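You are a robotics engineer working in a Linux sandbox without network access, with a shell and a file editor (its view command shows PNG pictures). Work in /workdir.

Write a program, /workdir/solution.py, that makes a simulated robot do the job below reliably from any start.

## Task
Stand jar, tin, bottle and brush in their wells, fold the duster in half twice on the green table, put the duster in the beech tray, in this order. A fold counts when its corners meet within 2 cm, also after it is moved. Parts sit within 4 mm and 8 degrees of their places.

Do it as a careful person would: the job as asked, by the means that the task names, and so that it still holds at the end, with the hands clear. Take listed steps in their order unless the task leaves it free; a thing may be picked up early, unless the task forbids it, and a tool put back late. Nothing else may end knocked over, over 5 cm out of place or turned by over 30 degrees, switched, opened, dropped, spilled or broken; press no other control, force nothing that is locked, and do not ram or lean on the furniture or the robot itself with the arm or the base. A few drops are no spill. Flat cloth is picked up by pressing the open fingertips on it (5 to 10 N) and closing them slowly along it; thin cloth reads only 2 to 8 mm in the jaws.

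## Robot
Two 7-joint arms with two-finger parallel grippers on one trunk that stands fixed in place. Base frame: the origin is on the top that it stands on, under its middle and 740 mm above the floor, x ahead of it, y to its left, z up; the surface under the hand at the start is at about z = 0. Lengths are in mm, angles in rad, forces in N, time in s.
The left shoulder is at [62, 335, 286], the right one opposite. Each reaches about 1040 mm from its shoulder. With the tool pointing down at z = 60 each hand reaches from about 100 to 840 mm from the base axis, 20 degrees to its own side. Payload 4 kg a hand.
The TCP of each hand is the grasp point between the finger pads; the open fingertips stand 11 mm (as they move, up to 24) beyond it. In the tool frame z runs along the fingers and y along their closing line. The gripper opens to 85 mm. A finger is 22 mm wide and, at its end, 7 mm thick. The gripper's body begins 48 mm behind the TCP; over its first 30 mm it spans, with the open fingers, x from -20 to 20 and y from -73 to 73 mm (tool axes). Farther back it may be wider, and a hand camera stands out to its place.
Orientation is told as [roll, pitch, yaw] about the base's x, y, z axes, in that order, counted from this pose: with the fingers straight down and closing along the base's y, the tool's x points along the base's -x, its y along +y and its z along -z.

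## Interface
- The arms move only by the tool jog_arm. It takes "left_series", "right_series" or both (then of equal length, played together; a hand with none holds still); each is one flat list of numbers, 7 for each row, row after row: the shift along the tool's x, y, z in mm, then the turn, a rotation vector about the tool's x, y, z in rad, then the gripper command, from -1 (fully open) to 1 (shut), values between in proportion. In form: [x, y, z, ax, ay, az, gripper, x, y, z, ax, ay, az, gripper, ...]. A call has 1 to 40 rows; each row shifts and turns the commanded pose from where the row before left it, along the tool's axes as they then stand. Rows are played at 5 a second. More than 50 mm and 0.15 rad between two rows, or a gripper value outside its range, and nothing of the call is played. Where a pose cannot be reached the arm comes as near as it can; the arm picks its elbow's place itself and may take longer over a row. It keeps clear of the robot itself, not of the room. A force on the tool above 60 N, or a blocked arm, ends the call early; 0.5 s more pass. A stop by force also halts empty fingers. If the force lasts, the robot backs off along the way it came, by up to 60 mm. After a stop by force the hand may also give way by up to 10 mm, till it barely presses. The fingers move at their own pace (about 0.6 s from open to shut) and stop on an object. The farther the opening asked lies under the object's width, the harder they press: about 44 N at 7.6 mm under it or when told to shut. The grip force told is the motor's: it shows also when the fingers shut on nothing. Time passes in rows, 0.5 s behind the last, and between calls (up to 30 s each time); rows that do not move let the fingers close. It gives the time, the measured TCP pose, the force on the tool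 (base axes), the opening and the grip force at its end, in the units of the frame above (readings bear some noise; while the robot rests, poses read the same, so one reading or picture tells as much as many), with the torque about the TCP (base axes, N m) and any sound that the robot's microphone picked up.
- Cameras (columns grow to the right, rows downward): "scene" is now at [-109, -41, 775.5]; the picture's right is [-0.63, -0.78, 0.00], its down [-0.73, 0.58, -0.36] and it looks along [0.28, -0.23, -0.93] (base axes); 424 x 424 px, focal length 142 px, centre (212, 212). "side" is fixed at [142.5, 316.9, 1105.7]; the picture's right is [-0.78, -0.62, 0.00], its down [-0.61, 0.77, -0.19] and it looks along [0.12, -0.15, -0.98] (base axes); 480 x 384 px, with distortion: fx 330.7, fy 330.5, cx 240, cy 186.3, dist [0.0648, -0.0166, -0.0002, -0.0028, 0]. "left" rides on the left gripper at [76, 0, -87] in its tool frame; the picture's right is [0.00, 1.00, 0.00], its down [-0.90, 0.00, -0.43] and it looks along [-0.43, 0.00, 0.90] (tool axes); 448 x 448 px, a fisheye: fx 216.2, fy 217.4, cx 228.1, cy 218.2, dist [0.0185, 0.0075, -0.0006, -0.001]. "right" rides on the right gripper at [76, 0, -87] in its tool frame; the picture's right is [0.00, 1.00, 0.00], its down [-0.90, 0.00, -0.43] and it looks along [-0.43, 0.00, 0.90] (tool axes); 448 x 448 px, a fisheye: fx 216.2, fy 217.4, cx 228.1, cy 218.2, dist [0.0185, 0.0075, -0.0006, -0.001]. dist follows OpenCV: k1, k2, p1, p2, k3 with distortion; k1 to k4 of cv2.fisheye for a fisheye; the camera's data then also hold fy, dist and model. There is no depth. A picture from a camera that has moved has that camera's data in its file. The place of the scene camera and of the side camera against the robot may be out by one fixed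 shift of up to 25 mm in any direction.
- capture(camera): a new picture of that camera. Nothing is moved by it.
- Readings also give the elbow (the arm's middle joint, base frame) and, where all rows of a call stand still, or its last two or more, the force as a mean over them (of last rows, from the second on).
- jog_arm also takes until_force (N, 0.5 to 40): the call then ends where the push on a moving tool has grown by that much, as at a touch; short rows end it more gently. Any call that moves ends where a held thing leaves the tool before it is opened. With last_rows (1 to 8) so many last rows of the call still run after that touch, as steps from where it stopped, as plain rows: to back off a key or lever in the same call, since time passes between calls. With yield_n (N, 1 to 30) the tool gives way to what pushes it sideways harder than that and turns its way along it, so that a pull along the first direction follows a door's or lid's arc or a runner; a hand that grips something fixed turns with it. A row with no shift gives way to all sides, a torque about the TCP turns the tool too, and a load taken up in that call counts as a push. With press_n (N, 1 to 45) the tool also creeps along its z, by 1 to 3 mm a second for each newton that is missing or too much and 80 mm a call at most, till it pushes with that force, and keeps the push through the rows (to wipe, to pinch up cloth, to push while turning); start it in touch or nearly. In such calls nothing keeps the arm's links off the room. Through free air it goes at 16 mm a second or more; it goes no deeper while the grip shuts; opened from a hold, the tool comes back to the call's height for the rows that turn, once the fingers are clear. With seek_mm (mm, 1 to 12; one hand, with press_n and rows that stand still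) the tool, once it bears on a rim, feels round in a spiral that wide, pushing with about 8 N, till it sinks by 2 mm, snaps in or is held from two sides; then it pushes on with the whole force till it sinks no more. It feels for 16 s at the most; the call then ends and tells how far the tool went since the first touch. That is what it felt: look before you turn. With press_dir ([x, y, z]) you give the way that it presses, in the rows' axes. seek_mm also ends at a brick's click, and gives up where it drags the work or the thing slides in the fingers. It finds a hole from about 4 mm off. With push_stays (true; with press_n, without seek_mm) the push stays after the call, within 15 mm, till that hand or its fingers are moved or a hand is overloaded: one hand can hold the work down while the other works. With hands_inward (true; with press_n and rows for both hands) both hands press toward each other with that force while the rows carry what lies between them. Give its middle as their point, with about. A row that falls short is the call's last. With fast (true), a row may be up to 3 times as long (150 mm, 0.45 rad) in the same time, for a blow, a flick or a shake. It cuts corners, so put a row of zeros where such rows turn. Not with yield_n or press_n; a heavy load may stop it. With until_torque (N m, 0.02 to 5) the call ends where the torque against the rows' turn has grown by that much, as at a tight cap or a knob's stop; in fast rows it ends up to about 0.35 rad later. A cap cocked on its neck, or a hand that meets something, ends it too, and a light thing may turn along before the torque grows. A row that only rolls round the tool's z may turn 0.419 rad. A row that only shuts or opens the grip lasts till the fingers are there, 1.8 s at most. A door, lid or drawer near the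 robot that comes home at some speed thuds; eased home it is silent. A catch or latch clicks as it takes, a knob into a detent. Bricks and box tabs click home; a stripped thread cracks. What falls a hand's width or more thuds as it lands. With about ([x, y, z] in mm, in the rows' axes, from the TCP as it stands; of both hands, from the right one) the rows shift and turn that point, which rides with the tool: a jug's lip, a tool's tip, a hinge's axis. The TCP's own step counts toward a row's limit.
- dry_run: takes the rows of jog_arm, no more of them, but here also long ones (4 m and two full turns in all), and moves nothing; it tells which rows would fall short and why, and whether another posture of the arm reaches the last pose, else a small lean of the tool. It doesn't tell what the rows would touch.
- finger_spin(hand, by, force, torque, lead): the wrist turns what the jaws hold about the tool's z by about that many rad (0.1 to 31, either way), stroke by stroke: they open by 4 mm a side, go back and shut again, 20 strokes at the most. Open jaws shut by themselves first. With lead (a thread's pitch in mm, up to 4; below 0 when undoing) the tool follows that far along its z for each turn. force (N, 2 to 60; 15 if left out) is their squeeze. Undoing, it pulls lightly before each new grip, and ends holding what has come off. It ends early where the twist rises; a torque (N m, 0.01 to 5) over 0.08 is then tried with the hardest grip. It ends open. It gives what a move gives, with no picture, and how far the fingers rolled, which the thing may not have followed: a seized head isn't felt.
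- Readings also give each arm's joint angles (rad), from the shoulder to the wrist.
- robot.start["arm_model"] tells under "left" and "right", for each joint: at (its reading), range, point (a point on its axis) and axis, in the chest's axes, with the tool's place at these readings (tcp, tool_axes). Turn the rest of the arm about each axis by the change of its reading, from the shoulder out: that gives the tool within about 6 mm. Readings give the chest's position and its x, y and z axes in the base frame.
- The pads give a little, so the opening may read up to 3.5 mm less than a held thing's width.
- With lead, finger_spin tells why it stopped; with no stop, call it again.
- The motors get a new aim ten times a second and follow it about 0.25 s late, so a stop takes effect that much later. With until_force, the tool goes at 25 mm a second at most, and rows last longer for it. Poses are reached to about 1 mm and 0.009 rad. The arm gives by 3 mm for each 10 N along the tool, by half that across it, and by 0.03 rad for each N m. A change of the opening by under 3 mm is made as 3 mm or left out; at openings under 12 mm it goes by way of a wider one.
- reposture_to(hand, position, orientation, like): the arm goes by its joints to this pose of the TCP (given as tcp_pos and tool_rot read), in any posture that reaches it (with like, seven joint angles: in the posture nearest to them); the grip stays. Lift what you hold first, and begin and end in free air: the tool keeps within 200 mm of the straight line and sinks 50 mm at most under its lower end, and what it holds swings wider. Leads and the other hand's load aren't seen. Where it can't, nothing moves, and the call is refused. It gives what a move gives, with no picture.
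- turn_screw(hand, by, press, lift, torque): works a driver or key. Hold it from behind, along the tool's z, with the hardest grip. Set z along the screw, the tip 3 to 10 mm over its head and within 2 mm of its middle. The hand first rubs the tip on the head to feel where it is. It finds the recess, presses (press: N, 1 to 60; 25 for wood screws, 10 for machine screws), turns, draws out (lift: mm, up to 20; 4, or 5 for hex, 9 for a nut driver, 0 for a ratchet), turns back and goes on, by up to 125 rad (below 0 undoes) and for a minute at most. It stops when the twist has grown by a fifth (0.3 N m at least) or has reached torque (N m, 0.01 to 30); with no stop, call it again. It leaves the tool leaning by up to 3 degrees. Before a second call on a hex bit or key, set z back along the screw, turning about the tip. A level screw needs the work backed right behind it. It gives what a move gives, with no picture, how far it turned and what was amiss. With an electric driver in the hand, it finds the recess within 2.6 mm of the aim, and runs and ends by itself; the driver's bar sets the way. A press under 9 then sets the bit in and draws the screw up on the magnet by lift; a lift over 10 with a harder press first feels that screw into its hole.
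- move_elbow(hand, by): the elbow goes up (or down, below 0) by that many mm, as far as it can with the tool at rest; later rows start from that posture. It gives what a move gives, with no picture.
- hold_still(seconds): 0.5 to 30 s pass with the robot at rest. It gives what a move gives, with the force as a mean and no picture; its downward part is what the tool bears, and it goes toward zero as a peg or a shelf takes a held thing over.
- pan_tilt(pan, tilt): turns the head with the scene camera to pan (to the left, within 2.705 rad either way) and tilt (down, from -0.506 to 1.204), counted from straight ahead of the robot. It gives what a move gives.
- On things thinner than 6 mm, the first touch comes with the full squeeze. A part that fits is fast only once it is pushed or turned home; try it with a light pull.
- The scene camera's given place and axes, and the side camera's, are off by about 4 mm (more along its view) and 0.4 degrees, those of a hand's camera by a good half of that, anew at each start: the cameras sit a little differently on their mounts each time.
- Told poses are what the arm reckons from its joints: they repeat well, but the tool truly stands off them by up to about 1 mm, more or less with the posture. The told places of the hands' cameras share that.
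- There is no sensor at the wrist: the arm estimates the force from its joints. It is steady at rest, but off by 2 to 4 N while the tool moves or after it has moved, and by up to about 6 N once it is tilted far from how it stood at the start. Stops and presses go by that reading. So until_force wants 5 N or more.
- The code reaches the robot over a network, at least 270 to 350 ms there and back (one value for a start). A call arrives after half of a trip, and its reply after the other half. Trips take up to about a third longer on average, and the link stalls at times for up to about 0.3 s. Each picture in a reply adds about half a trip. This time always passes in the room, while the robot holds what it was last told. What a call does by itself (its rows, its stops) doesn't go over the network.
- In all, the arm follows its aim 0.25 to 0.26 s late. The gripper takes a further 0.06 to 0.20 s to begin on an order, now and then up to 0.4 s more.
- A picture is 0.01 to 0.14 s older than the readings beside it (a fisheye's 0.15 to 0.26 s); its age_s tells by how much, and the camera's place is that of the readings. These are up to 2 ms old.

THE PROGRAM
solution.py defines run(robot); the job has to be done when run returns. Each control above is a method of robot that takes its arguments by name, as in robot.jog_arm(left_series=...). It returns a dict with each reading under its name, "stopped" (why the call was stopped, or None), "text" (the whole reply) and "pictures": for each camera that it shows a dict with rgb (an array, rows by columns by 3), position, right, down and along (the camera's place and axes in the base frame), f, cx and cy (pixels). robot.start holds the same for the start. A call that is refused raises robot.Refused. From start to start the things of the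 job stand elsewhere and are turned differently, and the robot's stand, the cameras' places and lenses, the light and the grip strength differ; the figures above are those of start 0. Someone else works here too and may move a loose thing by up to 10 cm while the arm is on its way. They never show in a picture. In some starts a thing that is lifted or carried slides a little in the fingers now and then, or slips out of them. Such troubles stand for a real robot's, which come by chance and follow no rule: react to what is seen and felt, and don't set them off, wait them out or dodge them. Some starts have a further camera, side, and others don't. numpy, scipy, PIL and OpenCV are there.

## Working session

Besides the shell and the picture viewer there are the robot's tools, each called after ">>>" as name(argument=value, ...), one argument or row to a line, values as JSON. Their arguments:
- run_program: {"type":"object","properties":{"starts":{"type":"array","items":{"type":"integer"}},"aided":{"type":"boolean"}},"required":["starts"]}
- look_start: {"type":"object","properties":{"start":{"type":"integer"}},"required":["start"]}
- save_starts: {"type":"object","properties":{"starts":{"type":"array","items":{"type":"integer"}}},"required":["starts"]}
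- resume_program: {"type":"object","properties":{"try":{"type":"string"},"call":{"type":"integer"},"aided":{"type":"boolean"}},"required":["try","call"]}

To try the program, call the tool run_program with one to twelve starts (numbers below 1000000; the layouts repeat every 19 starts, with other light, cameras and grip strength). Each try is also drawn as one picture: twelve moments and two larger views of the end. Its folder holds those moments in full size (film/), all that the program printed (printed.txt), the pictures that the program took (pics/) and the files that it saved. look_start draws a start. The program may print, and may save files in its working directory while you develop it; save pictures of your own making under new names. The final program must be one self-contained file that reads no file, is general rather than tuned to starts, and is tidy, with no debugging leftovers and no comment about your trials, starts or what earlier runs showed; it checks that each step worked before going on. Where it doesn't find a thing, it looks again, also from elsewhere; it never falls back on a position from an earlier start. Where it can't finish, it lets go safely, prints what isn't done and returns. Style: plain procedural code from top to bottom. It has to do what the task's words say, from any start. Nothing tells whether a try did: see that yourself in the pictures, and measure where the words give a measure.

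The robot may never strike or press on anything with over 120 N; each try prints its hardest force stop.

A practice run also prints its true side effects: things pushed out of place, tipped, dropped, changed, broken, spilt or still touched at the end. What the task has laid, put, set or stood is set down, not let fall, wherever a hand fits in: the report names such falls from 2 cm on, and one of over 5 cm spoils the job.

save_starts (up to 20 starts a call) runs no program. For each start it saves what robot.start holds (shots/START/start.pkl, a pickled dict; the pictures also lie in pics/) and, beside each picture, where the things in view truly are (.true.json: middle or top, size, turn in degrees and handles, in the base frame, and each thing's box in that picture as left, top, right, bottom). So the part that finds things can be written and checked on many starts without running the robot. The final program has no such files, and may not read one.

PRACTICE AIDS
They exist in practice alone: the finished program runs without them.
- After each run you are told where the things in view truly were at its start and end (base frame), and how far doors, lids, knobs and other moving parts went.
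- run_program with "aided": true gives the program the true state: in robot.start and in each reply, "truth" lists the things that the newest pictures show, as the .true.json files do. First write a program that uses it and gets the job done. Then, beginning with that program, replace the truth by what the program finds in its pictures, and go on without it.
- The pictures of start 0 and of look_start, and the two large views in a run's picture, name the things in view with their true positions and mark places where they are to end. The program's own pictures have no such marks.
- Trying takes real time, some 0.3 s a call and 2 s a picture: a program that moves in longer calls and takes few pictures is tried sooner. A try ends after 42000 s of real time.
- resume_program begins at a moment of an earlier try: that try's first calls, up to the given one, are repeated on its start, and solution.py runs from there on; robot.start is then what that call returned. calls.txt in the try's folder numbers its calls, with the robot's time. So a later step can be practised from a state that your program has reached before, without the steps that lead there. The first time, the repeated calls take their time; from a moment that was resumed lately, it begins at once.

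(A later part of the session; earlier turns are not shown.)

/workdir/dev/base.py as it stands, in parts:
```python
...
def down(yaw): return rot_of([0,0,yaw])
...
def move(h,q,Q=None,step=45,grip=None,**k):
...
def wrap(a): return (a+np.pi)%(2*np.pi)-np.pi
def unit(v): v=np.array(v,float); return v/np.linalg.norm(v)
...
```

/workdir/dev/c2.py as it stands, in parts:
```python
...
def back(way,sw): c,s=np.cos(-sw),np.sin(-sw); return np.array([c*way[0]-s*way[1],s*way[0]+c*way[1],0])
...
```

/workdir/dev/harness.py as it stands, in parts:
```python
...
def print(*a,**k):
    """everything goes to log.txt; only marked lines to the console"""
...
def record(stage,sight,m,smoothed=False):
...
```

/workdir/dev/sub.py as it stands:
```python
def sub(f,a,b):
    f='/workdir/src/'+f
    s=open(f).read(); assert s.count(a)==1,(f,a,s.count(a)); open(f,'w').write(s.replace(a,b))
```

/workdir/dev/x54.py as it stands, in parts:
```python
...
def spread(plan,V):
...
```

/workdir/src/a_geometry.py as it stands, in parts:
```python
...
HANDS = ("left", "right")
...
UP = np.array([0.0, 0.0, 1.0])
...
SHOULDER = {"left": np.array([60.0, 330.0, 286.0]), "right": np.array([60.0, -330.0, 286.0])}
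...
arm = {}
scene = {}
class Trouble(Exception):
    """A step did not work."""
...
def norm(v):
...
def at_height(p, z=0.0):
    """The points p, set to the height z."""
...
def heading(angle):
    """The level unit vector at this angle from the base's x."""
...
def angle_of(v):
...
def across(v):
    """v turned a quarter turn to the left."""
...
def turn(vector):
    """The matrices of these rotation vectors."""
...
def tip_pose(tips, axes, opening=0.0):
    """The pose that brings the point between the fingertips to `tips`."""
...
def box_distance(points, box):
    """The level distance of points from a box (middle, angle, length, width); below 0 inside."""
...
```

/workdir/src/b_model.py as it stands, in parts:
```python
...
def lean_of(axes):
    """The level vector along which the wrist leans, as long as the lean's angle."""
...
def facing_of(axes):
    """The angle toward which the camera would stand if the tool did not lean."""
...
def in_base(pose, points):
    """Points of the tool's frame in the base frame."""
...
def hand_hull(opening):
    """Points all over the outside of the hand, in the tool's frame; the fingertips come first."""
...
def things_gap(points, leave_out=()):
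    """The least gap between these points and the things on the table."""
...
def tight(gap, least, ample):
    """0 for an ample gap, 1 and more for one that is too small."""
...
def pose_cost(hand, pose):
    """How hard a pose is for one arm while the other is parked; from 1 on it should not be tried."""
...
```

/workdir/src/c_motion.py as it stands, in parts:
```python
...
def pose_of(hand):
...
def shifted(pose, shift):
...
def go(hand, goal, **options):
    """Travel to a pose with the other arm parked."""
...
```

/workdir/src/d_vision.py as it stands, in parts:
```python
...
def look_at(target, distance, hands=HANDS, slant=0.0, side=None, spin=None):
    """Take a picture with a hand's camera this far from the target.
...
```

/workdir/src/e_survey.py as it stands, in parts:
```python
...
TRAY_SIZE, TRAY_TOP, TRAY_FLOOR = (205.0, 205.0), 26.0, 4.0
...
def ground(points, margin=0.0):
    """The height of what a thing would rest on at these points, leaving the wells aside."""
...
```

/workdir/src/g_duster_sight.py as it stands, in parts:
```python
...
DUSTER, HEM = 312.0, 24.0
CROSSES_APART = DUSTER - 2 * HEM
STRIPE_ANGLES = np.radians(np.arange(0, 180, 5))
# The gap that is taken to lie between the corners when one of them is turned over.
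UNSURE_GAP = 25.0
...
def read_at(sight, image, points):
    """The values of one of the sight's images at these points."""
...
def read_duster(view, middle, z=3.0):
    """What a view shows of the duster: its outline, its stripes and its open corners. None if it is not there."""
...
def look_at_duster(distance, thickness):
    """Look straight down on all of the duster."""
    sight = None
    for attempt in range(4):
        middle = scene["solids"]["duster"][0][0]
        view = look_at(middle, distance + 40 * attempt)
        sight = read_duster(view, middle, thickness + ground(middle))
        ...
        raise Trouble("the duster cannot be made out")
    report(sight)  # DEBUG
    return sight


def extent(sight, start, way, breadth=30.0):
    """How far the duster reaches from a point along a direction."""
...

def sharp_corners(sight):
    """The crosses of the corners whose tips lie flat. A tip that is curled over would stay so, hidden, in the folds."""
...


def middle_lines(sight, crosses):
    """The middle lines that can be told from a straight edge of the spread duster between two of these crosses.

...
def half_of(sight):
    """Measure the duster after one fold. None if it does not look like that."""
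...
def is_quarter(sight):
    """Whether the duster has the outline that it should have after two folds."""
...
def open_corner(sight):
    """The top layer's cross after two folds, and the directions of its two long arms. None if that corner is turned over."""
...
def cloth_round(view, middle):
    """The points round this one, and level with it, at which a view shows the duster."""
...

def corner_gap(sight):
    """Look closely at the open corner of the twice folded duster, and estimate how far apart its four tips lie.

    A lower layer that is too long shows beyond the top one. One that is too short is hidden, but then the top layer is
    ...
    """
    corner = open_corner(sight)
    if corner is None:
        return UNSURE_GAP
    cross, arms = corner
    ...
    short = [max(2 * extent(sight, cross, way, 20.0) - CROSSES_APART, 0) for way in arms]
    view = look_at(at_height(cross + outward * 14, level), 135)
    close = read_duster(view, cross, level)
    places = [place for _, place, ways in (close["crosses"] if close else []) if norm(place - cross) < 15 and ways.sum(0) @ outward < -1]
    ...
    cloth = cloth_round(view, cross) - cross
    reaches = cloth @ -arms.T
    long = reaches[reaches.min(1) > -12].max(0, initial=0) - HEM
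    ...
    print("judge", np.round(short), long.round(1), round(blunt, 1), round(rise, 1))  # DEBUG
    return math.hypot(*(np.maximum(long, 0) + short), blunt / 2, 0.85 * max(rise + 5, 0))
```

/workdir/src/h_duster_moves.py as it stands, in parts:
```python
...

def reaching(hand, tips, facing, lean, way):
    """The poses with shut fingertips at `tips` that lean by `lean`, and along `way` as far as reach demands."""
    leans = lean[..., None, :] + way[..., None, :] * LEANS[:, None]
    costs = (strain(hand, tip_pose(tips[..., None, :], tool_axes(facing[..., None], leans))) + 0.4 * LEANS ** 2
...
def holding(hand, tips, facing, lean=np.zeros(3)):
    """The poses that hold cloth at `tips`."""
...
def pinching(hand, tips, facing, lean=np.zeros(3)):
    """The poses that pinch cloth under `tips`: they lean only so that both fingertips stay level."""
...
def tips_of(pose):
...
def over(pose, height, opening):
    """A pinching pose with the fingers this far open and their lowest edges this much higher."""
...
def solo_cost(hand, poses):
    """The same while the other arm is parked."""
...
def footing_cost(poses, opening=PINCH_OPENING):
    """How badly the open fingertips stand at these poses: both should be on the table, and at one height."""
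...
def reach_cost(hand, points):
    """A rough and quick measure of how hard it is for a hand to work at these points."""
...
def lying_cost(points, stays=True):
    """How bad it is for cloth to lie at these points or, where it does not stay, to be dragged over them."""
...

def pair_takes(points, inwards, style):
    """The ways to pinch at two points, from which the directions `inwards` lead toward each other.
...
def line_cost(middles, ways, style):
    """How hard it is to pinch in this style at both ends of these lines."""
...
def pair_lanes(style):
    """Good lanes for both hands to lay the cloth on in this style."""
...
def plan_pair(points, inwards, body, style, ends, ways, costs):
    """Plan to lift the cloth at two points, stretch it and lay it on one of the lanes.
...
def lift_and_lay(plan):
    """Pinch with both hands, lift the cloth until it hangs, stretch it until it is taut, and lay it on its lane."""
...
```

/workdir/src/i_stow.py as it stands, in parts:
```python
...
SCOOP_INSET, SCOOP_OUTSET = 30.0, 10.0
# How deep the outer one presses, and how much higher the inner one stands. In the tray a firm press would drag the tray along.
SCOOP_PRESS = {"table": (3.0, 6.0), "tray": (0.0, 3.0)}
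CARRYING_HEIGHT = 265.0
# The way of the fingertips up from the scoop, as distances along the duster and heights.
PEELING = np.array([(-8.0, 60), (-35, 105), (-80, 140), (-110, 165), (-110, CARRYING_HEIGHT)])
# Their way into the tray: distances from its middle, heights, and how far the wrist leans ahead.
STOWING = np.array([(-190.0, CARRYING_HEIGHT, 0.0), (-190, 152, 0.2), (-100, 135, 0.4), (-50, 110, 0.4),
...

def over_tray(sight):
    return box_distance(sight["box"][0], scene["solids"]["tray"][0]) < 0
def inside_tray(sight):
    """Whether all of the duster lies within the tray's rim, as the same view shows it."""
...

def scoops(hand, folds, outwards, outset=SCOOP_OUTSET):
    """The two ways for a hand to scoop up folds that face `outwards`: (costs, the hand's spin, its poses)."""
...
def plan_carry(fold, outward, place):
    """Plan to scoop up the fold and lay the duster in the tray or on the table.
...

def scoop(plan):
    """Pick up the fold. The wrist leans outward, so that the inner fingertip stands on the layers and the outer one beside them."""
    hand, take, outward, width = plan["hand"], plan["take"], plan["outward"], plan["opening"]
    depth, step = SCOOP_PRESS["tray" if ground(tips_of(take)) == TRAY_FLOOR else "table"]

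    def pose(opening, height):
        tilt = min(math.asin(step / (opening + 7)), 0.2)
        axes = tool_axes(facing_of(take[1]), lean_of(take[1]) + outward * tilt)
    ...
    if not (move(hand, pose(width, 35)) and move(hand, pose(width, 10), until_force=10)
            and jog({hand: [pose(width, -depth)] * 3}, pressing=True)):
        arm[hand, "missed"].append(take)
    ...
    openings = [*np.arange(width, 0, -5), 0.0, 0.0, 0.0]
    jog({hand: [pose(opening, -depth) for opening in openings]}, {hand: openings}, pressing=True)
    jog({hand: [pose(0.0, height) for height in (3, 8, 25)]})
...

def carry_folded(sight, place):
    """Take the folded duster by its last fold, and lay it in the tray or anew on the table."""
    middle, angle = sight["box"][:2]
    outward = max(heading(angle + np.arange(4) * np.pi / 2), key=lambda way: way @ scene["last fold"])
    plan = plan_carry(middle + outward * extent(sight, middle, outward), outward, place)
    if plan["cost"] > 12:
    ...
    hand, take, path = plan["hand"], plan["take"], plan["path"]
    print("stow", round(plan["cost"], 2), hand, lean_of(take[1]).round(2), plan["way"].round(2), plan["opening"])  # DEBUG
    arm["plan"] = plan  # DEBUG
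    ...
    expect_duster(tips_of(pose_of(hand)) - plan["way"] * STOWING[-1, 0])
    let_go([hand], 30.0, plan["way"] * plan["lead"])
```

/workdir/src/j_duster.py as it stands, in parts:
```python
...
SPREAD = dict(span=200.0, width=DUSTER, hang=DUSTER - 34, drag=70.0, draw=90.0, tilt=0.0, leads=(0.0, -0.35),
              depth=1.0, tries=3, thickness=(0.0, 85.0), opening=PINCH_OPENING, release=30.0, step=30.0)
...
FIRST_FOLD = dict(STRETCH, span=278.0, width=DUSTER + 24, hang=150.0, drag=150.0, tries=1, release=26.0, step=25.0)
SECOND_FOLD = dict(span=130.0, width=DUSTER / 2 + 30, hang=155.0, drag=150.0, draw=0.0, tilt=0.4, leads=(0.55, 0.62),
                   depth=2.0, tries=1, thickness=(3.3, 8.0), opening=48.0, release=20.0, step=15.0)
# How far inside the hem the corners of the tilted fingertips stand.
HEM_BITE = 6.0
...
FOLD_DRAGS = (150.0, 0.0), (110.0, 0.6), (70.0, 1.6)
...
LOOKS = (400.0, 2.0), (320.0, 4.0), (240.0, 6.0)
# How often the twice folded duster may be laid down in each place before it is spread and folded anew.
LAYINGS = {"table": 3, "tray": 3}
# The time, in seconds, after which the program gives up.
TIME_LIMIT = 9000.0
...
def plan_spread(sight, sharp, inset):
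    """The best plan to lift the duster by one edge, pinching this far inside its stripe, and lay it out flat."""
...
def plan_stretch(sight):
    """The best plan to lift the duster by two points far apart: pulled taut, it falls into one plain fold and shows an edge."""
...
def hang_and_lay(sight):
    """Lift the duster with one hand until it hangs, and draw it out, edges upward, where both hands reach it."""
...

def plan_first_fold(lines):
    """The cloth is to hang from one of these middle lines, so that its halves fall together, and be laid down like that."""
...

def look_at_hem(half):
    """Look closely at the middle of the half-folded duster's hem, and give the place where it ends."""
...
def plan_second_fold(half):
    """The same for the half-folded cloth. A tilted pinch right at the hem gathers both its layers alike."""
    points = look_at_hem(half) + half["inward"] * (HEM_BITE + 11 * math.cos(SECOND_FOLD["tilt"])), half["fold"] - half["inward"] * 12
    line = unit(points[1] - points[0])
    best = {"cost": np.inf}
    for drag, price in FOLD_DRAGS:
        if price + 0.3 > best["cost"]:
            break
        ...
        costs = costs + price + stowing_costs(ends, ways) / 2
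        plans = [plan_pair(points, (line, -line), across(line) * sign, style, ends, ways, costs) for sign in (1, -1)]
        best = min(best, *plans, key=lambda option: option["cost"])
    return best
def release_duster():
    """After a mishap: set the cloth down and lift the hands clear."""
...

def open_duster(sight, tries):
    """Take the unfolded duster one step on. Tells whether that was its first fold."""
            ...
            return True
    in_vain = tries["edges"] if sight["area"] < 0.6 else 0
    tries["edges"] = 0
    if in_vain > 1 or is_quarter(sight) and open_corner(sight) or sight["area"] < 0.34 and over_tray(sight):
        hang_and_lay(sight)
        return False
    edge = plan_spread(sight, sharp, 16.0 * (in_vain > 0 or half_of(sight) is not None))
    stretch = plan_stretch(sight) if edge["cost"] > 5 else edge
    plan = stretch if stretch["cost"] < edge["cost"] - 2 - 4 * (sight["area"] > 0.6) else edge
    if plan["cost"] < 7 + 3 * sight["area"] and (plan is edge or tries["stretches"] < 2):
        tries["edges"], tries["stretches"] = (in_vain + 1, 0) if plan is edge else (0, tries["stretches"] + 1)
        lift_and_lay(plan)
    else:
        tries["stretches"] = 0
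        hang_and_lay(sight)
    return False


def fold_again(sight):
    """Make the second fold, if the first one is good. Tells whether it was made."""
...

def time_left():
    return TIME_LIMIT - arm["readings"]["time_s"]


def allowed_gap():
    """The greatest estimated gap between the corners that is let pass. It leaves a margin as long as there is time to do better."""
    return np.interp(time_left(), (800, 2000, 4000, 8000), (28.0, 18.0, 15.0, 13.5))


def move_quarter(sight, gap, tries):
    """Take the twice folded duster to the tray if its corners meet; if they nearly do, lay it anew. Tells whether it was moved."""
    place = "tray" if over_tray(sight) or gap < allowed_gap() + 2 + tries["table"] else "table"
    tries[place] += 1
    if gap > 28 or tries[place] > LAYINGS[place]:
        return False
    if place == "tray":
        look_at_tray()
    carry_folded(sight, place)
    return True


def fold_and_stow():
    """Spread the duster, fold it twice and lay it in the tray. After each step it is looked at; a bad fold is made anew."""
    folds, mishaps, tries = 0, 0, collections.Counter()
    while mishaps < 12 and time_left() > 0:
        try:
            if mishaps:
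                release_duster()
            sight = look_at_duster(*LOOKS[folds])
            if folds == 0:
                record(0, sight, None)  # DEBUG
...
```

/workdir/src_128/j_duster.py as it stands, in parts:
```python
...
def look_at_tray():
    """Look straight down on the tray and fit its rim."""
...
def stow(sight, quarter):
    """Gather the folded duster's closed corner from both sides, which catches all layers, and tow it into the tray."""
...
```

```bash
cd /workdir; cp -r src src_before_turn; cat > /tmp/e.py <<'EOF'
exec(open('/workdir/dev/sub.py').read())
def cut(f,a,b,new=''):
    s=open('/workdir/src/'+f).read(); i=s.index(a); j=s.index(b,i) if b else len(s); open('/workdir/src/'+f,'w').write(s[:i]+new+s[j:])
G,H,I,J='g_duster_sight.py','h_duster_moves.py','i_stow.py','j_duster.py'
sub(G,'''STRIPE_ANGLES = np''','''# How far a flat tip is seen to reach beyond its cross, and how much shorter it is at least when it is curled over.
TIP_REACH, CURLED = 32.5, 7.0
STRIPE_ANGLES = np''')
cut(G,'def sharp_corners','def middle_lines','''def tip_reach(sight, start, outward):
    """How far a corner of the duster reaches from a point on its diagonal."""
    lines = start + outward * np.arange(0.5, 90)[:, None] + across(outward) * np.linspace(-14, 14, 15)[:, None, None]
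    return read_at(sight, ndimage.gaussian_filter(sight["mask"].astype(np.float32), 0.5), lines).sum(-1).max()


def corners_of(sight):
    """The four corners of the duster's outline, in turn.

    Each tells: the way outward, its cross if that lies open, where its tip should be and how far short of that the cloth ends,
    and whether it is sharp or curled over. Where it hangs over the table's edge it counts as sharp.
    """
    middle, angle, *size = sight["box"]
    sides, corners = heading(angle + np.array([0, np.pi / 2])), []
    for diagonal in heading(angle + np.pi / 4 + np.arange(4) * np.pi / 2):
        tip = middle + np.sign(sides @ diagonal) * size / 2 @ sides
        crosses = [(place, -unit(ways.sum(0)), TIP_REACH) for _, place, ways in sight["crosses"]
                   if norm(place + diagonal * 38 - tip) < 26 and ways.sum(0) @ diagonal < -1.2]
        start, outward, reach = crosses[0] if crosses else (tip - diagonal * 80, diagonal, 76.0)
        tip, short = start + outward * reach, reach - tip_reach(sight, start, outward)
        overhangs = box_distance(tip, scene["table"]) > 2
        corners.append(dict(outward=outward, cross=start if crosses else None, tip=tip, short=short,
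                            sharp=bool(crosses) and short > -9 and (short < CURLED or overhangs),
                            curled=CURLED + 5 * (not crosses) <= short < 50 and not overhangs))
    print("corners", [(c["tip"][:2].round().tolist(), round(float(c["short"]), 1), c["cross"] is not None) for c in corners])  # DEBUG
    return corners


def look_at_cross(cross, outward, level):
    """Look closely and straight down on a cross. Gives what is seen and the cross's place in that, or None."""
    close = read_duster(look_at(at_height(cross + outward * 14, level), 135), cross, level)
    for _, place, ways in close["crosses"] if close else []:
        if norm(place - cross) < 15 and ways.sum(0) @ outward < -1:
            return close, place
    return None


def tip_rise(sight, corner):
    """How high a corner's tip stands over its cross: the more slanting the view, the farther it then seems to reach."""
    cross, outward = corner["cross"], corner["outward"]
    scene["solids"]["duster"] = sight["box"], 15.0
    found = look_at_cross(cross, outward, ground(cross) + 2.0)
    if found is None:
        return 0.0
    close, place = found
    rays = np.array([corner["tip"] - each["view"]["position"] for each in (sight, close)])
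    slants = rays @ outward / -rays[:, 2]
    print("rise", round(tip_reach(sight, cross, outward), 1), round(tip_reach(close, place, outward), 1), slants.round(2))  # DEBUG
    return (tip_reach(sight, cross, outward) - tip_reach(close, place, outward)) / max(slants[0] - slants[1], 0.4)


def is_flat(sight):
    """Whether the duster has the outline that it should have when it is spread."""
    return sight["area"] > 0.87 and 285 < min(sight["box"][2:]) and max(sight["box"][2:]) < 340


''')
cut(G,'''    view = look_at(at_height(cross + outward * 14, level), 135)
    close''','    reaches = cloth','''    found = look_at_cross(cross, outward, level)
    if found is None:
        return UNSURE_GAP
    cross = at_height(found[1], level)
    cloth = cloth_round(found[0]["view"], cross) - cross
''')
sub(H,'''

def reaching(''','''# The stations of the shut fingertips when they stroke out a curled tip: how far inside the tip's place, in lengths of the curl
# and in mm, and how high. They rise once they have met the tip, so that they lift it over and do not push the cloth along.
STROKE = np.array([(2.0, 22, 70), (2.0, 22, 3), (1.8, 8, 3.5), (0.9, 8, 9), (0.3, 5, 8)])


def reaching(''')
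sub(H,'''def pair_takes(''','''def smooth(tip, outward, insets, heights):
    """Take a shut fingertip outward over a corner through these stations, and press its tip down. Tells whether a hand got there."""
    tips = tip - outward * np.r_[insets, 7.0][:, None]
    tips = at_height(tips, ground(tips, 15.0) + np.r_[heights, -1.5])
    options = []
    for hand, spin in itertools.product(HANDS, np.arange(4) * np.pi / 2):
        axes = holding(hand, tips[-1], angle_of(outward) + spin)[1]
        path = tip_pose(tips + UP * (np.abs(axes[2, :2]) @ (11, 7)), np.broadcast_to(axes, (len(tips), 3, 3)))
        options.append((solo_cost(hand, path).max() + norm(lean_of(axes)) ** 2 + 0.05 * math.cos(spin) ** 2, hand, list(zip(*path))))
    cost, hand, path = min(options, key=lambda option: option[0])
    print("smooth", hand, round(cost, 2), tip.round(), lean_of(path[0][1]).round(2))  # DEBUG
    if cost > 2.5:
        return False
    go(hand, path[0], opening=0.0)
    if move(hand, *path[1:-1], step=10.0):
        move(hand, path[-1], until_force=8)
    move(hand, shifted(pose_of(hand), UP * 30))
    return move(hand, shifted(pose_of(hand), UP * 70), opening=30.0)


def stroke_out(sight, corner):
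    """Stroke out a corner's tip, unless it is seen to curl downward: that would tuck it in farther."""
    if corner["cross"] is None or tip_rise(sight, corner) > -2:
        smooth(corner["tip"], corner["outward"], STROKE[:, 0] * np.clip(corner["short"], 18, 36) + STROKE[:, 1], STROKE[:, 2])


def pair_takes(''')
cut(I,'# How deep the outer one','CARRYING_HEIGHT =','''# How deep the outer one presses, and how much higher the inner one stands.
SCOOP_DEPTH, SCOOP_STEP = 3.0, 6.0
''')
cut(I,'# Their way into the tray','def over_tray','''# Their way into the tray, as distances from its middle and heights, and how far the wrist leans ahead on it.
STOWING = np.array([(-190.0, CARRYING_HEIGHT), (-190, 152), (-100, 135), (-50, 110), (0, 75), (35, 45), (60, 14)])
STOWING_LEAD = 0.15


''')
cut(I,'def scoops(','def scoop(plan','''def scoops(hand, folds, outwards):
    """The two ways for a hand to scoop up folds that face `outwards`: (costs, the hand's spin, its poses)."""
    options = []
    for spin in (-np.pi / 2, np.pi / 2):
        poses = pinching(hand, folds + outwards * (SCOOP_OUTSET - SCOOP_INSET) / 2, angle_of(outwards) + spin)
        options.append((solo_cost(hand, poses) + footing_cost(poses) + 4 * norm(lean_of(poses[1])) ** 2, spin, poses))
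    return options


def plan_laying(hand, spin, sway):
    """The best way to draw the duster over the tray's rim and lay it down, with the hand so spun and leaning along the fold."""
    tray, angle = scene["solids"]["tray"][0][:2]
    ways = heading(angle + np.arange(4) * np.pi / 2)[:, None]
    outside = tray - ways * np.repeat([145, 190, 235], 3)[:, None] + across(ways) * np.tile([-80, 0, 80], 3)[:, None]
    tips, leans = at_height(tray + ways * STOWING[:, :1], STOWING[:, 1]), ways * STOWING_LEAD + across(ways) * sway
    paths = holding(hand, tips, angle_of(ways) + spin, leans)
    costs = (lying_cost(outside, False) + 2 * norm(lean_of(paths[1][:, -1]) - leans[:, 0]) ** 2
             + np.max(pose_cost(hand, paths) + 0.03 * wrap(facing_of(paths[1]) - angle_of(tips - SHOULDER[hand])) ** 2
                      + tight(things_gap(in_base(paths, hand_hull(30)), ("duster", "board", "tray")), 8, 30), -1))
    best = np.argmin(costs)
    return dict(cost=costs[best], way=ways[best, 0], path=(paths[0][best], paths[1][best]))


def stowing_costs(folds, outwards):
    """How hard it is to take the folded duster to the tray, if its last fold lies like this."""
    return np.min([costs + plan_laying(hand, spin, 0.0)["cost"] for hand in HANDS for costs, spin, _ in scoops(hand, folds, outwards)], 0)


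def plan_stowing(fold, outward):
    """Plan to scoop up the fold and lay the duster in the tray, with the same face up."""
    best = {"cost": np.inf}
    for hand in HANDS:
        for cost, spin, take in scoops(hand, fold, outward):
            plan = plan_laying(hand, spin, lean_of(take[1]) @ across(outward))
            plan.update(cost=plan["cost"] + cost, hand=hand, take=take, outward=outward)
            best = min(best, plan, key=lambda option: option["cost"])
    return best


''')
sub(I,'''    hand, take, outward, width = plan["hand"], plan["take"], plan["outward"], plan["opening"]
    depth, step = SCOOP_PRESS["tray" if ground(tips_of(take)) == TRAY_FLOOR else "table"]
''','''    hand, take, outward, width = plan["hand"], plan["take"], plan["outward"], SCOOP_INSET + SCOOP_OUTSET
''')
sub(I,'math.asin(step /','math.asin(SCOOP_STEP /')
sub(I,'[pose(width, -depth)] * 3','[pose(width, -SCOOP_DEPTH)] * 3')
sub(I,'[pose(opening, -depth) for','[pose(opening, -SCOOP_DEPTH) for')
sub(I,'''def carry_folded(sight, place):
    """Take the folded duster by its last fold, and lay it in the tray or anew on the table."""
''','''def stow(sight):
    """Take the folded duster by its last fold, and lay it in the tray."""
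    look_at_tray()
''')
sub(I,'plan_carry(middle + outward * extent(sight, middle, outward), outward, place)','plan_stowing(middle + outward * extent(sight, middle, outward), outward)')
sub(I,', plan["opening"])  # DEBUG',')  # DEBUG')
sub(I,'plan["way"] * plan["lead"])','plan["way"] * STOWING_LEAD)')
EOF
python3 /tmp/e.py; python3 - <<'EOF'
import json,glob,numpy as np
for d in sorted(glob.glob('/workdir/runs/139_*')):
    L=[l.strip() for l in open(d+'/log.txt')]
    for k,l in enumerate(L):
        if l.startswith('stow') and "'src': 'table'" in l:
            nx=[m for m in L[k+1:k+8] if m.startswith(('pressed','scooped'))]
            print(d[-3:],l.split('{')[0][5:48],nx[:2])
EOF
```

```text
100 0.06 right [-0.  0.  0.] [0. 1. 0.] 40.0  ['pressed [-0.1, 1.4, 5.2] [0.4 0.7 0. ]', 'scooped 4.3']
100 0.05 right [ 0. -0.  0.] [ 0.64 -0.77  0.   ['pressed [-2.2, 1.4, 6.8] [-0.1  2.4 -0.5]', 'scooped 4.0']
100 0.03 right [0. 0. 0.] [0. 1. 0.] 40.0  ['pressed [-2.3, -0.6, 8.2] [ 0.6 -0.7 -0.2]', 'scooped 4.0']
100 0.08 left [ 0. -0.  0.] [-0.98 -0.17  0.  ] ['pressed [-3.2, 4.1, 6.5] [-0.1 -0.6  0.5]', 'scooped 2.8']
102 0.03 left [-0. -0.  0.] [-0.01  1.    0.  ] ['pressed [1.4, 1.7, 6.3] [0.4 0.1 0.2]', 'scooped 2.9']
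104 0.2 left [0. 0. 0.] [0.57 0.82 0.  ] 40.0  ['pressed [-0.2, -0.8, 3.9] [ 0.4 -0.4 -0.9]', 'scooped 3.6']
104 0.21 left [ 0. -0.  0.] [ 0.57 -0.82  0.  ] ['pressed [-1.0, 0.3, 5.0] [ 0.5  0.3 -0.4]', 'scooped 4.3']
104 0.15 left [0. 0. 0.] [0.42 0.91 0.  ] 40.0  ['pressed [-0.7, -0.2, 6.0] [ 0.6 -1.  -0.8]', 'scooped 5.5']
104 0.19 left [0. 0. 0.] [0.42 0.91 0.  ] 40.0  ['pressed [-2.9, 1.5, 5.6] [ 0.9 -0.6 -1. ]', 'scooped 2.4']
104 0.19 left [0. 0. 0.] [0.42 0.91 0.  ] 40.0  ['pressed [-1.1, 2.3, 4.0] [ 1.2 -0.6 -0.6]', 'scooped 1.9']
104 0.18 left [0. 0. 0.] [0.42 0.91 0.  ] 40.0  ['pressed [-1.0, 1.1, 4.2] [ 0.9 -0.  -0.3]', 'scooped 1.9']
105 0.02 left [ 0. -0.  0.] [ 0.97 -0.24  0.  ] ['pressed [-0.7, -0.3, 4.4] [ 0.4 -0.8 -0.2]', 'scooped 3.3']
105 0.05 right [-0.  0.  0.] [0. 1. 0.] 40.0  ['pressed [-1.5, -3.8, 7.1] [ 1.7 -0.4  0. ]', 'scooped 3.0']
105 0.02 left [ 0. -0.  0.] [ 0.97 -0.24  0.  ] ['pressed [-1.9, -0.4, 5.7] [ 0.3 -0.3 -0.5]', 'scooped 3.0']
105 0.05 right [-0.  0.  0.] [0. 1. 0.] 40.0  ['pressed [-0.6, -1.4, 6.6] [1.  1.1 0. ]', 'scooped 1.9']
105 0.05 right [-0.  0.  0.] [0. 1. 0.] 40.0  ['pressed [1.5, 0.0, 6.0] [ 1.4 -0.   0.2]', 'scooped 3.0']
105 0.06 right [ 0. -0.  0.] [ 0.64 -0.77  0.   ['pressed [1.2, -1.0, 4.4] [ 0.5  1.4 -0.1]', 'scooped 3.3']
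108 0.15 right [ 0. -0.  0.] [ 0.64 -0.77  0.   ['pressed [0.3, 0.9, 6.6] [ 1.3  1.1 -0.2]', 'scooped 3.6']
108 0.04 left [ 0. -0.  0.] [1.   0.05 0.  ] 40 ['pressed [-2.5, 2.2, 9.1] [0.4 0.7 0.1]', 'scooped 2.4']
108 0.15 right [ 0. -0.  0.] [ 0.64 -0.77  0.   ['pressed [-1.5, 1.7, 6.9] [-0.3  1.1 -0.2]', 'scooped 2.0']
108 0.04 left [ 0. -0.  0.] [1.   0.05 0.  ] 40 ['pressed [-0.9, 1.7, 7.5] [0.8 0.4 0.2]', 'scooped 2.4']
108 0.04 left [ 0. -0.  0.] [1.   0.04 0.  ] 40 ['pressed [-1.9, 3.3, 7.8] [-0.2 -0.6  0.1]', 'scooped 2.0']
108 0.13 right [ 0. -0.  0.] [ 0.64 -0.77  0.   ['pressed [-0.3, -0.2, 6.2] [-0.1  0.7  0. ]', 'scooped 2.0']
108 0.13 right [ 0. -0.  0.] [ 0.64 -0.77  0.   ['pressed [-1.2, 1.7, 7.1] [-1.1  1.8 -0.7]', 'scooped 2.0']
109 0.3 left [ 0. -0.  0.] [0.94 0.34 0.  ] 40. ['pressed [-1.0, 0.2, 8.4] [-0.5 -0.  -0.1]', 'scooped 3.5']
109 0.3 left [-0.  0.  0.] [0. 1. 0.] 40.0  ['pressed [1.2, -3.1, 9.0] [ 1.7  0.6 -0.6]', 'scooped 3.5']
109 0.08 left [0. 0. 0.] [0.94 0.34 0.  ] 40.0  ['pressed [1.2, -1.8, 4.6] [ 0.3  0.6 -0.6]', 'scooped 3.5']
109 1.57 left [ 0. -0.  0.] [-0. -1.  0.] 40.0  ['pressed [-1.1, -0.3, 8.1] [ 0.3 -0.1 -0.1]', 'scooped 4.3']
109 0.14 left [ 0. -0.  0.] [0. 1. 0.] 40.0  ['pressed [-0.2, 0.5, 6.7] [-0.3 -0.4 -0.6]', 'scooped 4.3']
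109 0.2 left [-0.  0.  0.] [0. 1. 0.] 40.0  ['pressed [-1.4, -0.3, 8.5] [-0.1 -0.5  0.2]', 'scooped 5.9']
110 0.08 left [ 0. -0.  0.] [-0.41 -0.91  0.  ] ['pressed [1.3, 0.2, 7.0] [ 1.   0.2 -0.1]', 'scooped 2.9']
110 0.1 left [ 0. -0.  0.] [0.56 0.83 0.  ] 40. ['pressed [-2.8, 1.1, 6.7] [ 0.  -0.2  0. ]', 'scooped 2.9']
110 0.11 left [ 0. -0.  0.] [ 0.67 -0.75  0.  ] ['pressed [0.4, 2.2, 5.2] [ 1.   1.5 -0.4]', 'scooped 2.9']
110 0.1 left [0. 0. 0.] [0.7  0.72 0.  ] 40.0  ['pressed [2.6, 0.5, 5.5] [ 0.8  0.7 -0.1]', 'scooped 3.2']
110 0.11 left [ 0. -0.  0.] [ 0.67 -0.75  0.  ] ['pressed [0.8, 2.5, 6.4] [ 0.1  1.4 -0.4]', 'scooped 2.9']
110 0.14 left [0. 0. 0.] [0.75 0.67 0.  ] 40.0  ['pressed [1.4, -1.7, 7.8] [ 1.7 -1.  -0.5]', 'scooped 3.2']
112 0.09 right [ 0. -0.  0.] [ 0.87 -0.5   0.   ['pressed [-2.1, 1.5, 5.6] [ 0.3  1.5 -0.3]', 'scooped 2.0']
112 0.08 right [ 0. -0.  0.] [ 0.87 -0.5   0.   ['pressed [-1.9, 0.5, 5.4] [ 1.1  1.7 -0.4]', 'scooped 2.0']
112 0.08 right [ 0. -0.  0.] [ 0.87 -0.5   0.   ['pressed [-2.8, 0.2, 6.3] [-0.1  1.7 -0.1]', 'scooped 2.3']
112 0.04 left [ 0. -0.  0.] [ 1.   -0.08  0.  ] ['pressed [-0.4, 3.2, 6.0] [ 1.4  0.3 -0.2]', 'scooped 2.3']
112 0.07 right [-0.  0.  0.] [0. 1. 0.] 40.0  ['pressed [-0.7, -0.9, 6.0] [ 1.8  0.3 -0.2]', 'scooped 2.0']
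112 0.04 left [ 0. -0.  0.] [ 1.   -0.08  0.  ] ['pressed [1.6, 2.1, 5.1] [ 1.3  0.5 -0.2]', 'scooped 2.0']
112 0.04 left [ 0. -0.  0.] [ 1.   -0.08  0.  ] ['pressed [-0.1, 1.6, 4.5] [1.  0.5 0. ]', 'scooped 2.0']
112 0.06 right [-0.  0.  0.] [-0.17  0.98  0.   ['pressed [-0.4, -1.2, 5.2] [1.6 0.8 0.2]', 'scooped 2.3']
112 0.06 right [-0.  0.  0.] [-0.17  0.98  0.   ['pressed [-1.2, -1.4, 6.4] [1.7 0.2 0. ]', 'scooped 2.3']
112 0.06 right [-0.  0.  0.] [0. 1. 0.] 40.0  ['pressed [-1.4, -1.0, 5.7] [ 1.3  0.7 -0.5]', 'scooped 3.2']
112 0.07 right [ 0. -0.  0.] [ 0.94 -0.34  0.   ['pressed [-2.6, -0.8, 5.4] [-0.3  1.8 -0.5]', 'scooped 3.6']
112 0.05 left [-0. -0.  0.] [ 1.   -0.08  0.  ] ['pressed [-0.7, 1.7, 4.0] [ 1.3 -0.7  0. ]', 'scooped 3.6']
114 0.16 right [0. 0. 0.] [-0.71  0.71  0.  ] 4 ['pressed [-3.1, -0.2, 5.8] [0.4 1.2 0.3]', 'scooped 3.6']
114 0.13 right [0. 0. 0.] [ 0.82 -0.57  0.  ] 4 ['pressed [-2.9, 0.0, 5.7] [-0.9  0.6 -0.1]', 'scooped 3.6']
114 0.16 left [0. 0. 0.] [0.46 0.89 0.  ] 40.0  ['pressed [3.1, -3.7, 7.1] [ 0.8 -0.8 -0.2]', 'scooped 3.6']
116 0.13 left [0.03 0.2  0.  ] [ 0.98 -0.18  0. ['pressed [-1.4, 2.6, 4.4] [ 1.2 -0.5 -0.2]', 'scooped 9.9']
116 0.03 left [ 0. -0.  0.] [ 0.98 -0.18  0.  ] ['pressed [-1.5, 2.6, 8.4] [-0.5 -0.7  0.2]', 'scooped 4.0']
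117 0.04 left [ 0. -0.  0.] [0.96 0.3  0.  ] 40 ['pressed [-0.4, 5.0, 4.8] [ 2.   0.4 -1.2]', 'scooped 4.5']
117 0.05 left [-0. -0.  0.] [0.95 0.3  0.  ] 40 ['pressed [-0.1, 2.9, 2.9] [-0.2  0.2 -0.6]', 'scooped 3.2']
117 0.06 right [-0.  0.  0.] [0. 1. 0.] 40.0  ['pressed [-0.4, -2.1, 3.7] [ 1.   0.3 -0.3]', 'scooped 2.8']
117 0.05 right [ 0. -0.  0.] [ 0.77 -0.64  0.   ['pressed [-5.1, 0.5, 6.5] [-0.1  2.  -0.6]', 'scooped 2.5']
117 0.05 right [ 0. -0.  0.] [ 0.77 -0.64  0.   ['pressed [-5.1, -0.8, 6.1] [-0.5  0.9 -0.1]', 'scooped 3.2']
```

```bash
cd /workdir; cat > /tmp/e.py <<'EOF'
exec(open('/workdir/dev/sub.py').read())
def cut(f,a,b,new=''):
    s=open('/workdir/src/'+f).read(); i=s.index(a); j=s.index(b,i) if b else len(s); open('/workdir/src/'+f,'w').write(s[:i]+new+s[j:])
G,H,I,J='g_duster_sight.py','h_duster_moves.py','i_stow.py','j_duster.py'
sub(I,'''    hand, take, outward, width = plan["hand"], plan["take"], plan["outward"], SCOOP_INSET + SCOOP_OUTSET
''','''    hand, take, outward = plan["hand"], plan["take"], plan["outward"]
''')
sub(I,'def scoop(plan):','def scoop(plan, width):')
sub(I,'''def stow(sight):
    """Take the folded duster by its last fold, and lay it in the tray."""''','''def stow(sight, more):
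    """Take the folded duster by its last fold, scooping up this much more of it than usual, and lay it in the tray."""''')
sub(I,'outward * extent(sight, middle, outward), outward)','outward * (extent(sight, middle, outward) - more / 2), outward)')
sub(I,'    scoop(plan)\n','    scoop(plan, SCOOP_INSET + SCOOP_OUTSET + more)\n')
sub(G,'''def corner_gap(sight):
    """Look closely at the open corner of the twice folded duster, and estimate how far apart its four tips lie.
''','''def judge_corner(sight):
    """Look closely at the open corner of the twice folded duster: the estimated gap between its four tips, and the top one's rise.
''')
sub(G,'''    corner = open_corner(sight)
    if corner is None:
        return UNSURE_GAP''','''    if not is_quarter(sight):
        return dict(gap=np.inf, rise=0.0)
    corner = open_corner(sight)
    if corner is None:
        return dict(gap=UNSURE_GAP, rise=0.0)''')
sub(G,'''        return UNSURE_GAP
''','''        return dict(gap=UNSURE_GAP, rise=0.0)
''')
sub(G,'''    return math.hypot(*(np.maximum(long, 0) + short), blunt / 2, 0.85 * max(rise + 5, 0))''','''    gap = math.hypot(*(np.maximum(long, 0) + short), blunt / 2, 0.85 * max(rise + 5, 0))
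    return dict(gap=gap, rise=rise, tip=cross + outward * TIP_REACH, outward=outward)''')
sub(J,'''SECOND_FOLD = dict(''','''TURN_OVER = dict(FIRST_FOLD, hang=206.0, drag=110.0, tries=2)
SECOND_FOLD = dict(''')
sub(J,'''# How far inside the hem the corners''','''# The width of the strip that keeps its face up when the duster is turned over.
STRIP = 100.0
# The lower half of a fold tends to end short, so the line that it hangs from is moved this far into the upper one.
FOLD_SHIFT = 2.5
# The stations of the fingertips when they press down the folded duster's top tip: how far inside it, and how high.
PAT = np.array([(34.0, 70), (34, 20), (18, 16), (7, 14)])
# How far inside the hem the corners''')
cut(J,'# How often the twice folded','# The time, in seconds')
cut(J,'def plan_first_fold','def look_at_hem','''def plan_turn_over(sight, corner):
    """The cloth is to hang from a line near an edge that is far from this corner, and be laid with the corner's underside up."""
    best, (middle, angle), (ends, ways, costs) = {"cost": np.inf}, sight["box"][:2], pair_lanes(TURN_OVER)
    costs = costs + line_cost(ends - ways * (STRIP - HEM), across(ways), SPREAD)
    for body in heading(angle + np.arange(4) * np.pi / 2):
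        if body @ corner["outward"] < 0:
            base, line = middle + body * (extent(sight, middle, body) - STRIP), across(body)
            points, side = [base + way * (extent(sight, base, way) - 18) for way in (-line, line)], np.sign(line @ corner["outward"])
            tips = ends - ways * TURN_OVER["hang"] - across(ways) * side * DUSTER / 2
            total = costs + lying_cost(tips[:, None]) + np.minimum(*(reach_cost(hand, tips) for hand in HANDS))
            plan = plan_pair(points, (line, -line), body, dict(TURN_OVER, span=norm(points[1] - points[0])), ends, ways, total - costs.min())
            best = min(best, dict(plan, side=side), key=lambda option: option["cost"])
    return best


def uncurl(sight, corner):
    """Take the curl out of a corner of the spread duster. Tells whether the hands could get at it.

    A crease stays in this cloth until it is bent back. So the tip is stroked out from above, the corner is laid with its
    underside up and stroked out from that side, and the duster is spread again by the strip that has kept its face up.
    """
    plan = plan_turn_over(sight, corner)
    print("turn plan", round(plan["cost"], 2))  # DEBUG
    if plan["cost"] > 7:
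        return False
    record("curled", sight, corner)  # DEBUG
    stroke_out(sight, corner)
    lift_and_lay(plan)
    sight, way = look_at_duster(*LOOKS[0]), plan["way"]
    corner = max(corners_of(sight), key=lambda each: each["outward"] @ (-way - across(way) * plan["side"]))
    record("turned", sight, corner)  # DEBUG
    if corner["short"] < 50:
        stroke_out(sight, corner)
    front = np.max(sight["outline"] @ way)
    strip = dict(sight, mask=sight["mask"] & (sight["points"] @ way > front - 40),
                 traces=[trace for trace in sight["traces"] if np.abs(trace @ way - front + STRIP - HEM).max() < 40])
    plan = plan_spread(strip, [], 0.0)
    print("back plan", round(plan["cost"], 2))  # DEBUG
    if plan["cost"] < 9:
        lift_and_lay(plan)
    return True


def limp_corners(sight, corners):
    """The two opposite corners whose tips give way more easily than the others; the one that stands up more comes first."""
    corners = [dict(corner, rise=tip_rise(sight, corner)) for corner in corners]
    record("rises", sight, dict(rise=[c["rise"] for c in corners], short=[c["short"] for c in corners], tips=np.array([c["tip"] for c in corners])))  # DEBUG
    pair = max(corners[::2], corners[1::2], key=lambda two: sum(min(each["short"], CURLED) + 0.25 * max(each["rise"], 0) for each in two))
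    return sorted(pair, key=lambda each: -each["rise"])


def plan_first_fold(lines, limp):
    """The cloth is to hang from one of these middle lines, so that its halves fall together, and be laid down like that.

    A tip that stands up is apt to be tucked in under the lower half, so it is best kept in the upper one.
    """
    best, floor = {"cost": np.inf}, np.inf
    for drag, price in FOLD_DRAGS:
        if price + 0.3 > best["cost"]:
            break
        ends, ways, costs = pair_lanes(dict(FIRST_FOLD, drag=drag))
        costs = costs + price + line_cost(ends - ways * DUSTER / 4, ways, SECOND_FOLD)
        floor = min(floor, costs.min())
        for (doubt, points, inward), sign in itertools.product(lines, (1, -1)):
            body = inward * sign
            a, b = points + body * FOLD_SHIFT
            line = unit(b - a)
            lower, upper = sorted(limp, key=lambda corner: corner["outward"] @ body)
            style = dict(FIRST_FOLD, drag=drag, span=min(norm(b - a), CROSSES_APART) + 12)
            plan = plan_pair((a - 6 * line, b + 6 * line), (line, -line), body, style, ends, ways, costs)
            plan.update(cost=plan["cost"] + doubt / 10 + 0.2 * (sign < 0) + 0.15 * max(lower["rise"] - max(upper["rise"], 4), 0),
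                        limp_side=np.sign(across(body) @ upper["outward"]))
            plan.update(doubt=doubt, sign=sign)  # DEBUG
            best = min(best, plan, key=lambda option: option["cost"])
    return dict(best, floor=floor)


''')
sub(J,'''    """The same for the half-folded cloth. A tilted pinch right at the hem gathers both its layers alike."""
''','''    """The same for the half-folded cloth. A tilted pinch right at the hem gathers both its layers alike.

    The upper layer's limp corner is to end on top, in sight: at the bottom it would be dragged over the table and tucked in.
    """
    limp_end = across(-half["inward"]) * scene["limp side"]
''')
sub(J,'''        plans = [plan_pair(points, (line, -line), across(line) * sign, style, ends, ways, costs) for sign in (1, -1)]
''','''        plans = [plan_pair(points, (line, -line), body, style, ends, ways, costs + 4 * (body @ limp_end < 0))
                 for body in (across(line), -across(line))]
''')
cut(J,'def open_duster','    in_vain = tries','''def time_left():
    return TIME_LIMIT - arm["readings"]["time_s"]


def fold_once(sight, tries):
    """Make the first fold if the duster lies flat with its tips out, and else take it a step nearer to that. Tells whether it was made."""
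    corners, hurried = corners_of(sight) if sight["area"] > 0.8 else [], time_left() < 700
    sharp = [corner["cross"] for corner in corners if corner["sharp"] or hurried and corner["cross"] is not None]
    curled = sorted((corner for corner in corners if corner["curled"]), key=lambda corner: -corner["short"])
    tries["flat"] += len(sharp) == 4
    lines = [line for line in middle_lines(sight, sharp) if len(sharp) + hurried > 3 and line[0] < min(9 + 2 * tries["flat"], 14)]
    if lines:
        limp = limp_corners(sight, corners)
        curled = limp[:1] if limp[0]["rise"] > 12 + 4 * tries["turns"] and not hurried else []
        plan = None if curled else plan_first_fold(lines, limp)
        if plan and plan["cost"] < plan["floor"] + 4 + tries["flat"]:
            record("flat", sight, plan)  # DEBUG
            scene["limp side"] = plan["limp_side"]
            lift_and_lay(plan)
            return True
    if curled and is_flat(sight) and not hurried and uncurl(sight, curled[0]):
        tries["turns"] += 1
    else:
        open_out(sight, sharp, tries)
    return False


def open_out(sight, sharp, tries):
    """Lift the duster by the best hold that it offers, and lay it out."""
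''')
cut(J,'''    if in_vain > 1 or''','def fold_again','''    if in_vain > 1 or is_quarter(sight) and open_corner(sight) or sight["area"] < 0.34 and over_tray(sight):
        hang_and_lay(sight)
        return
    edge = plan_spread(sight, sharp, 16.0 * (in_vain > 0 or half_of(sight) is not None))
    stretch = plan_stretch(sight) if edge["cost"] > 5 else edge
    plan = stretch if stretch["cost"] < edge["cost"] - 2 - 4 * (sight["area"] > 0.6) else edge
    if plan["cost"] < 7 + 3 * sight["area"] and (plan is edge or tries["stretches"] < 2):
        tries["edges"], tries["stretches"] = (in_vain + 1, 0) if plan is edge else (0, tries["stretches"] + 1)
        lift_and_lay(plan)
    else:
        tries["stretches"] = 0
        hang_and_lay(sight)


''')
cut(J,'''def time_left():
    return TIME_LIMIT - arm["readings"]["time_s"]


def allowed_gap''','def allowed_gap')
cut(J,'def move_quarter',None,'''def move_quarter(sight, corner, tries):
    """Press the twice folded duster's top tip down if it stands up, and take it to the tray if its corners meet. Tells whether it did."""
    in_tray = over_tray(sight)
    if corner["rise"] > PAT_RISE and corner["gap"] < 30 and not tries["pats", in_tray]:
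        tries["pats", in_tray] += 1
        smooth(corner["tip"], corner["outward"], *PAT.T)
    elif corner["gap"] < allowed_gap() + 4 and not in_tray and tries["scoops"] < 3:
        tries["scoops"] += 1
        stow(sight, 6.0 * (tries["scoops"] - 1))
    else:
        return False
    return True


def fold_and_stow():
    """Spread the duster, fold it twice and lay it in the tray. After each step it is looked at; a bad fold is made anew."""
    folds, mishaps, tries = 0, 0, collections.Counter()
    while mishaps < 12 and time_left() > 0:
        try:
            if mishaps:
                release_duster()
            sight = look_at_duster(*LOOKS[folds])
            if folds == 0:
                record(0, sight, None)  # DEBUG
                folds = int(fold_once(sight, tries))
            elif folds == 1:
                # A second fold that goes wrong leaves the first one out of shape too.
                folds, tries = 0, collections.Counter()
                folds = 2 * fold_again(sight)
            else:
                corner = judge_corner(sight)
                record(2, sight, corner)  # DEBUG
                if corner["gap"] < allowed_gap() and inside_tray(sight):
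                    return
                folds = 2 * move_quarter(sight, corner, tries)
            mishaps = 0
        except Trouble as trouble:
            print(f"Looking again: {trouble}.")
            mishaps += 1
    raise Trouble("the duster could not be folded and put away")
''')
sub(J,'''PAT = np.array([(34.0, 70), (34, 20), (18, 16), (7, 14)])
''','''PAT = np.array([(34.0, 70), (34, 20), (18, 16), (7, 14)])
PAT_RISE = 2.0
''')
sub(G,'''    cross, outward = corner["cross"], corner["outward"]
    scene["solids"]["duster"] = sight["box"], 15.0
    found = look_at_cross(cross, outward, ground(cross) + 2.0)
''','''    cross, outward = corner["cross"], corner["outward"]
    scene["solids"]["duster"] = sight["box"], 15.0
    found = None if cross is None else look_at_cross(cross, outward, ground(cross) + 2.0)
''')
sub(G,'''the farther it then seems to reach."""
    cross, out''','''the farther it then seems to reach. 0 if unseen."""
    cross, out''')
sub(H,'if corner["cross"] is None or tip_rise(sight, corner) > -2:','if tip_rise(sight, corner) > -2:')
sub(G,'''    close = read_duster(look_at(at_height(cross + outward * 14, level), 135), cross, level)
''','''    try:
        close = read_duster(look_at(at_height(cross + outward * 14, level), 135), cross, level)
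    except Trouble:
        return None
''')
EOF
python3 /tmp/e.py; grep -n "def things_gap" -A10 src/*.py; grep -n "def time_left" src/*.py
```

```text
src/b_model.py:129:def things_gap(points, leave_out=()):
src/b_model.py-130-    """The least gap between these points and the things on the table."""
src/b_model.py-131-    gap = np.full(points.shape[:-1], 300.0)
src/b_model.py-132-    for name, (box, height) in scene["solids"].items():
src/b_model.py-133-        if name not in leave_out:
src/b_model.py-134-            level, above = box_distance(points, box), points[..., 2] - height
src/b_model.py-135-            if name == "tray":
src/b_model.py-136-                level = np.maximum(level, -5 - level)
src/b_model.py-137-            outside = np.hypot(np.maximum(level, 0), np.maximum(above, 0))
src/b_model.py-138-            gap = np.minimum(gap, outside + np.minimum(np.maximum(level, above), 0))
src/b_model.py-139-    return gap.min(-1)
src/j_duster.py:299:def time_left():
```

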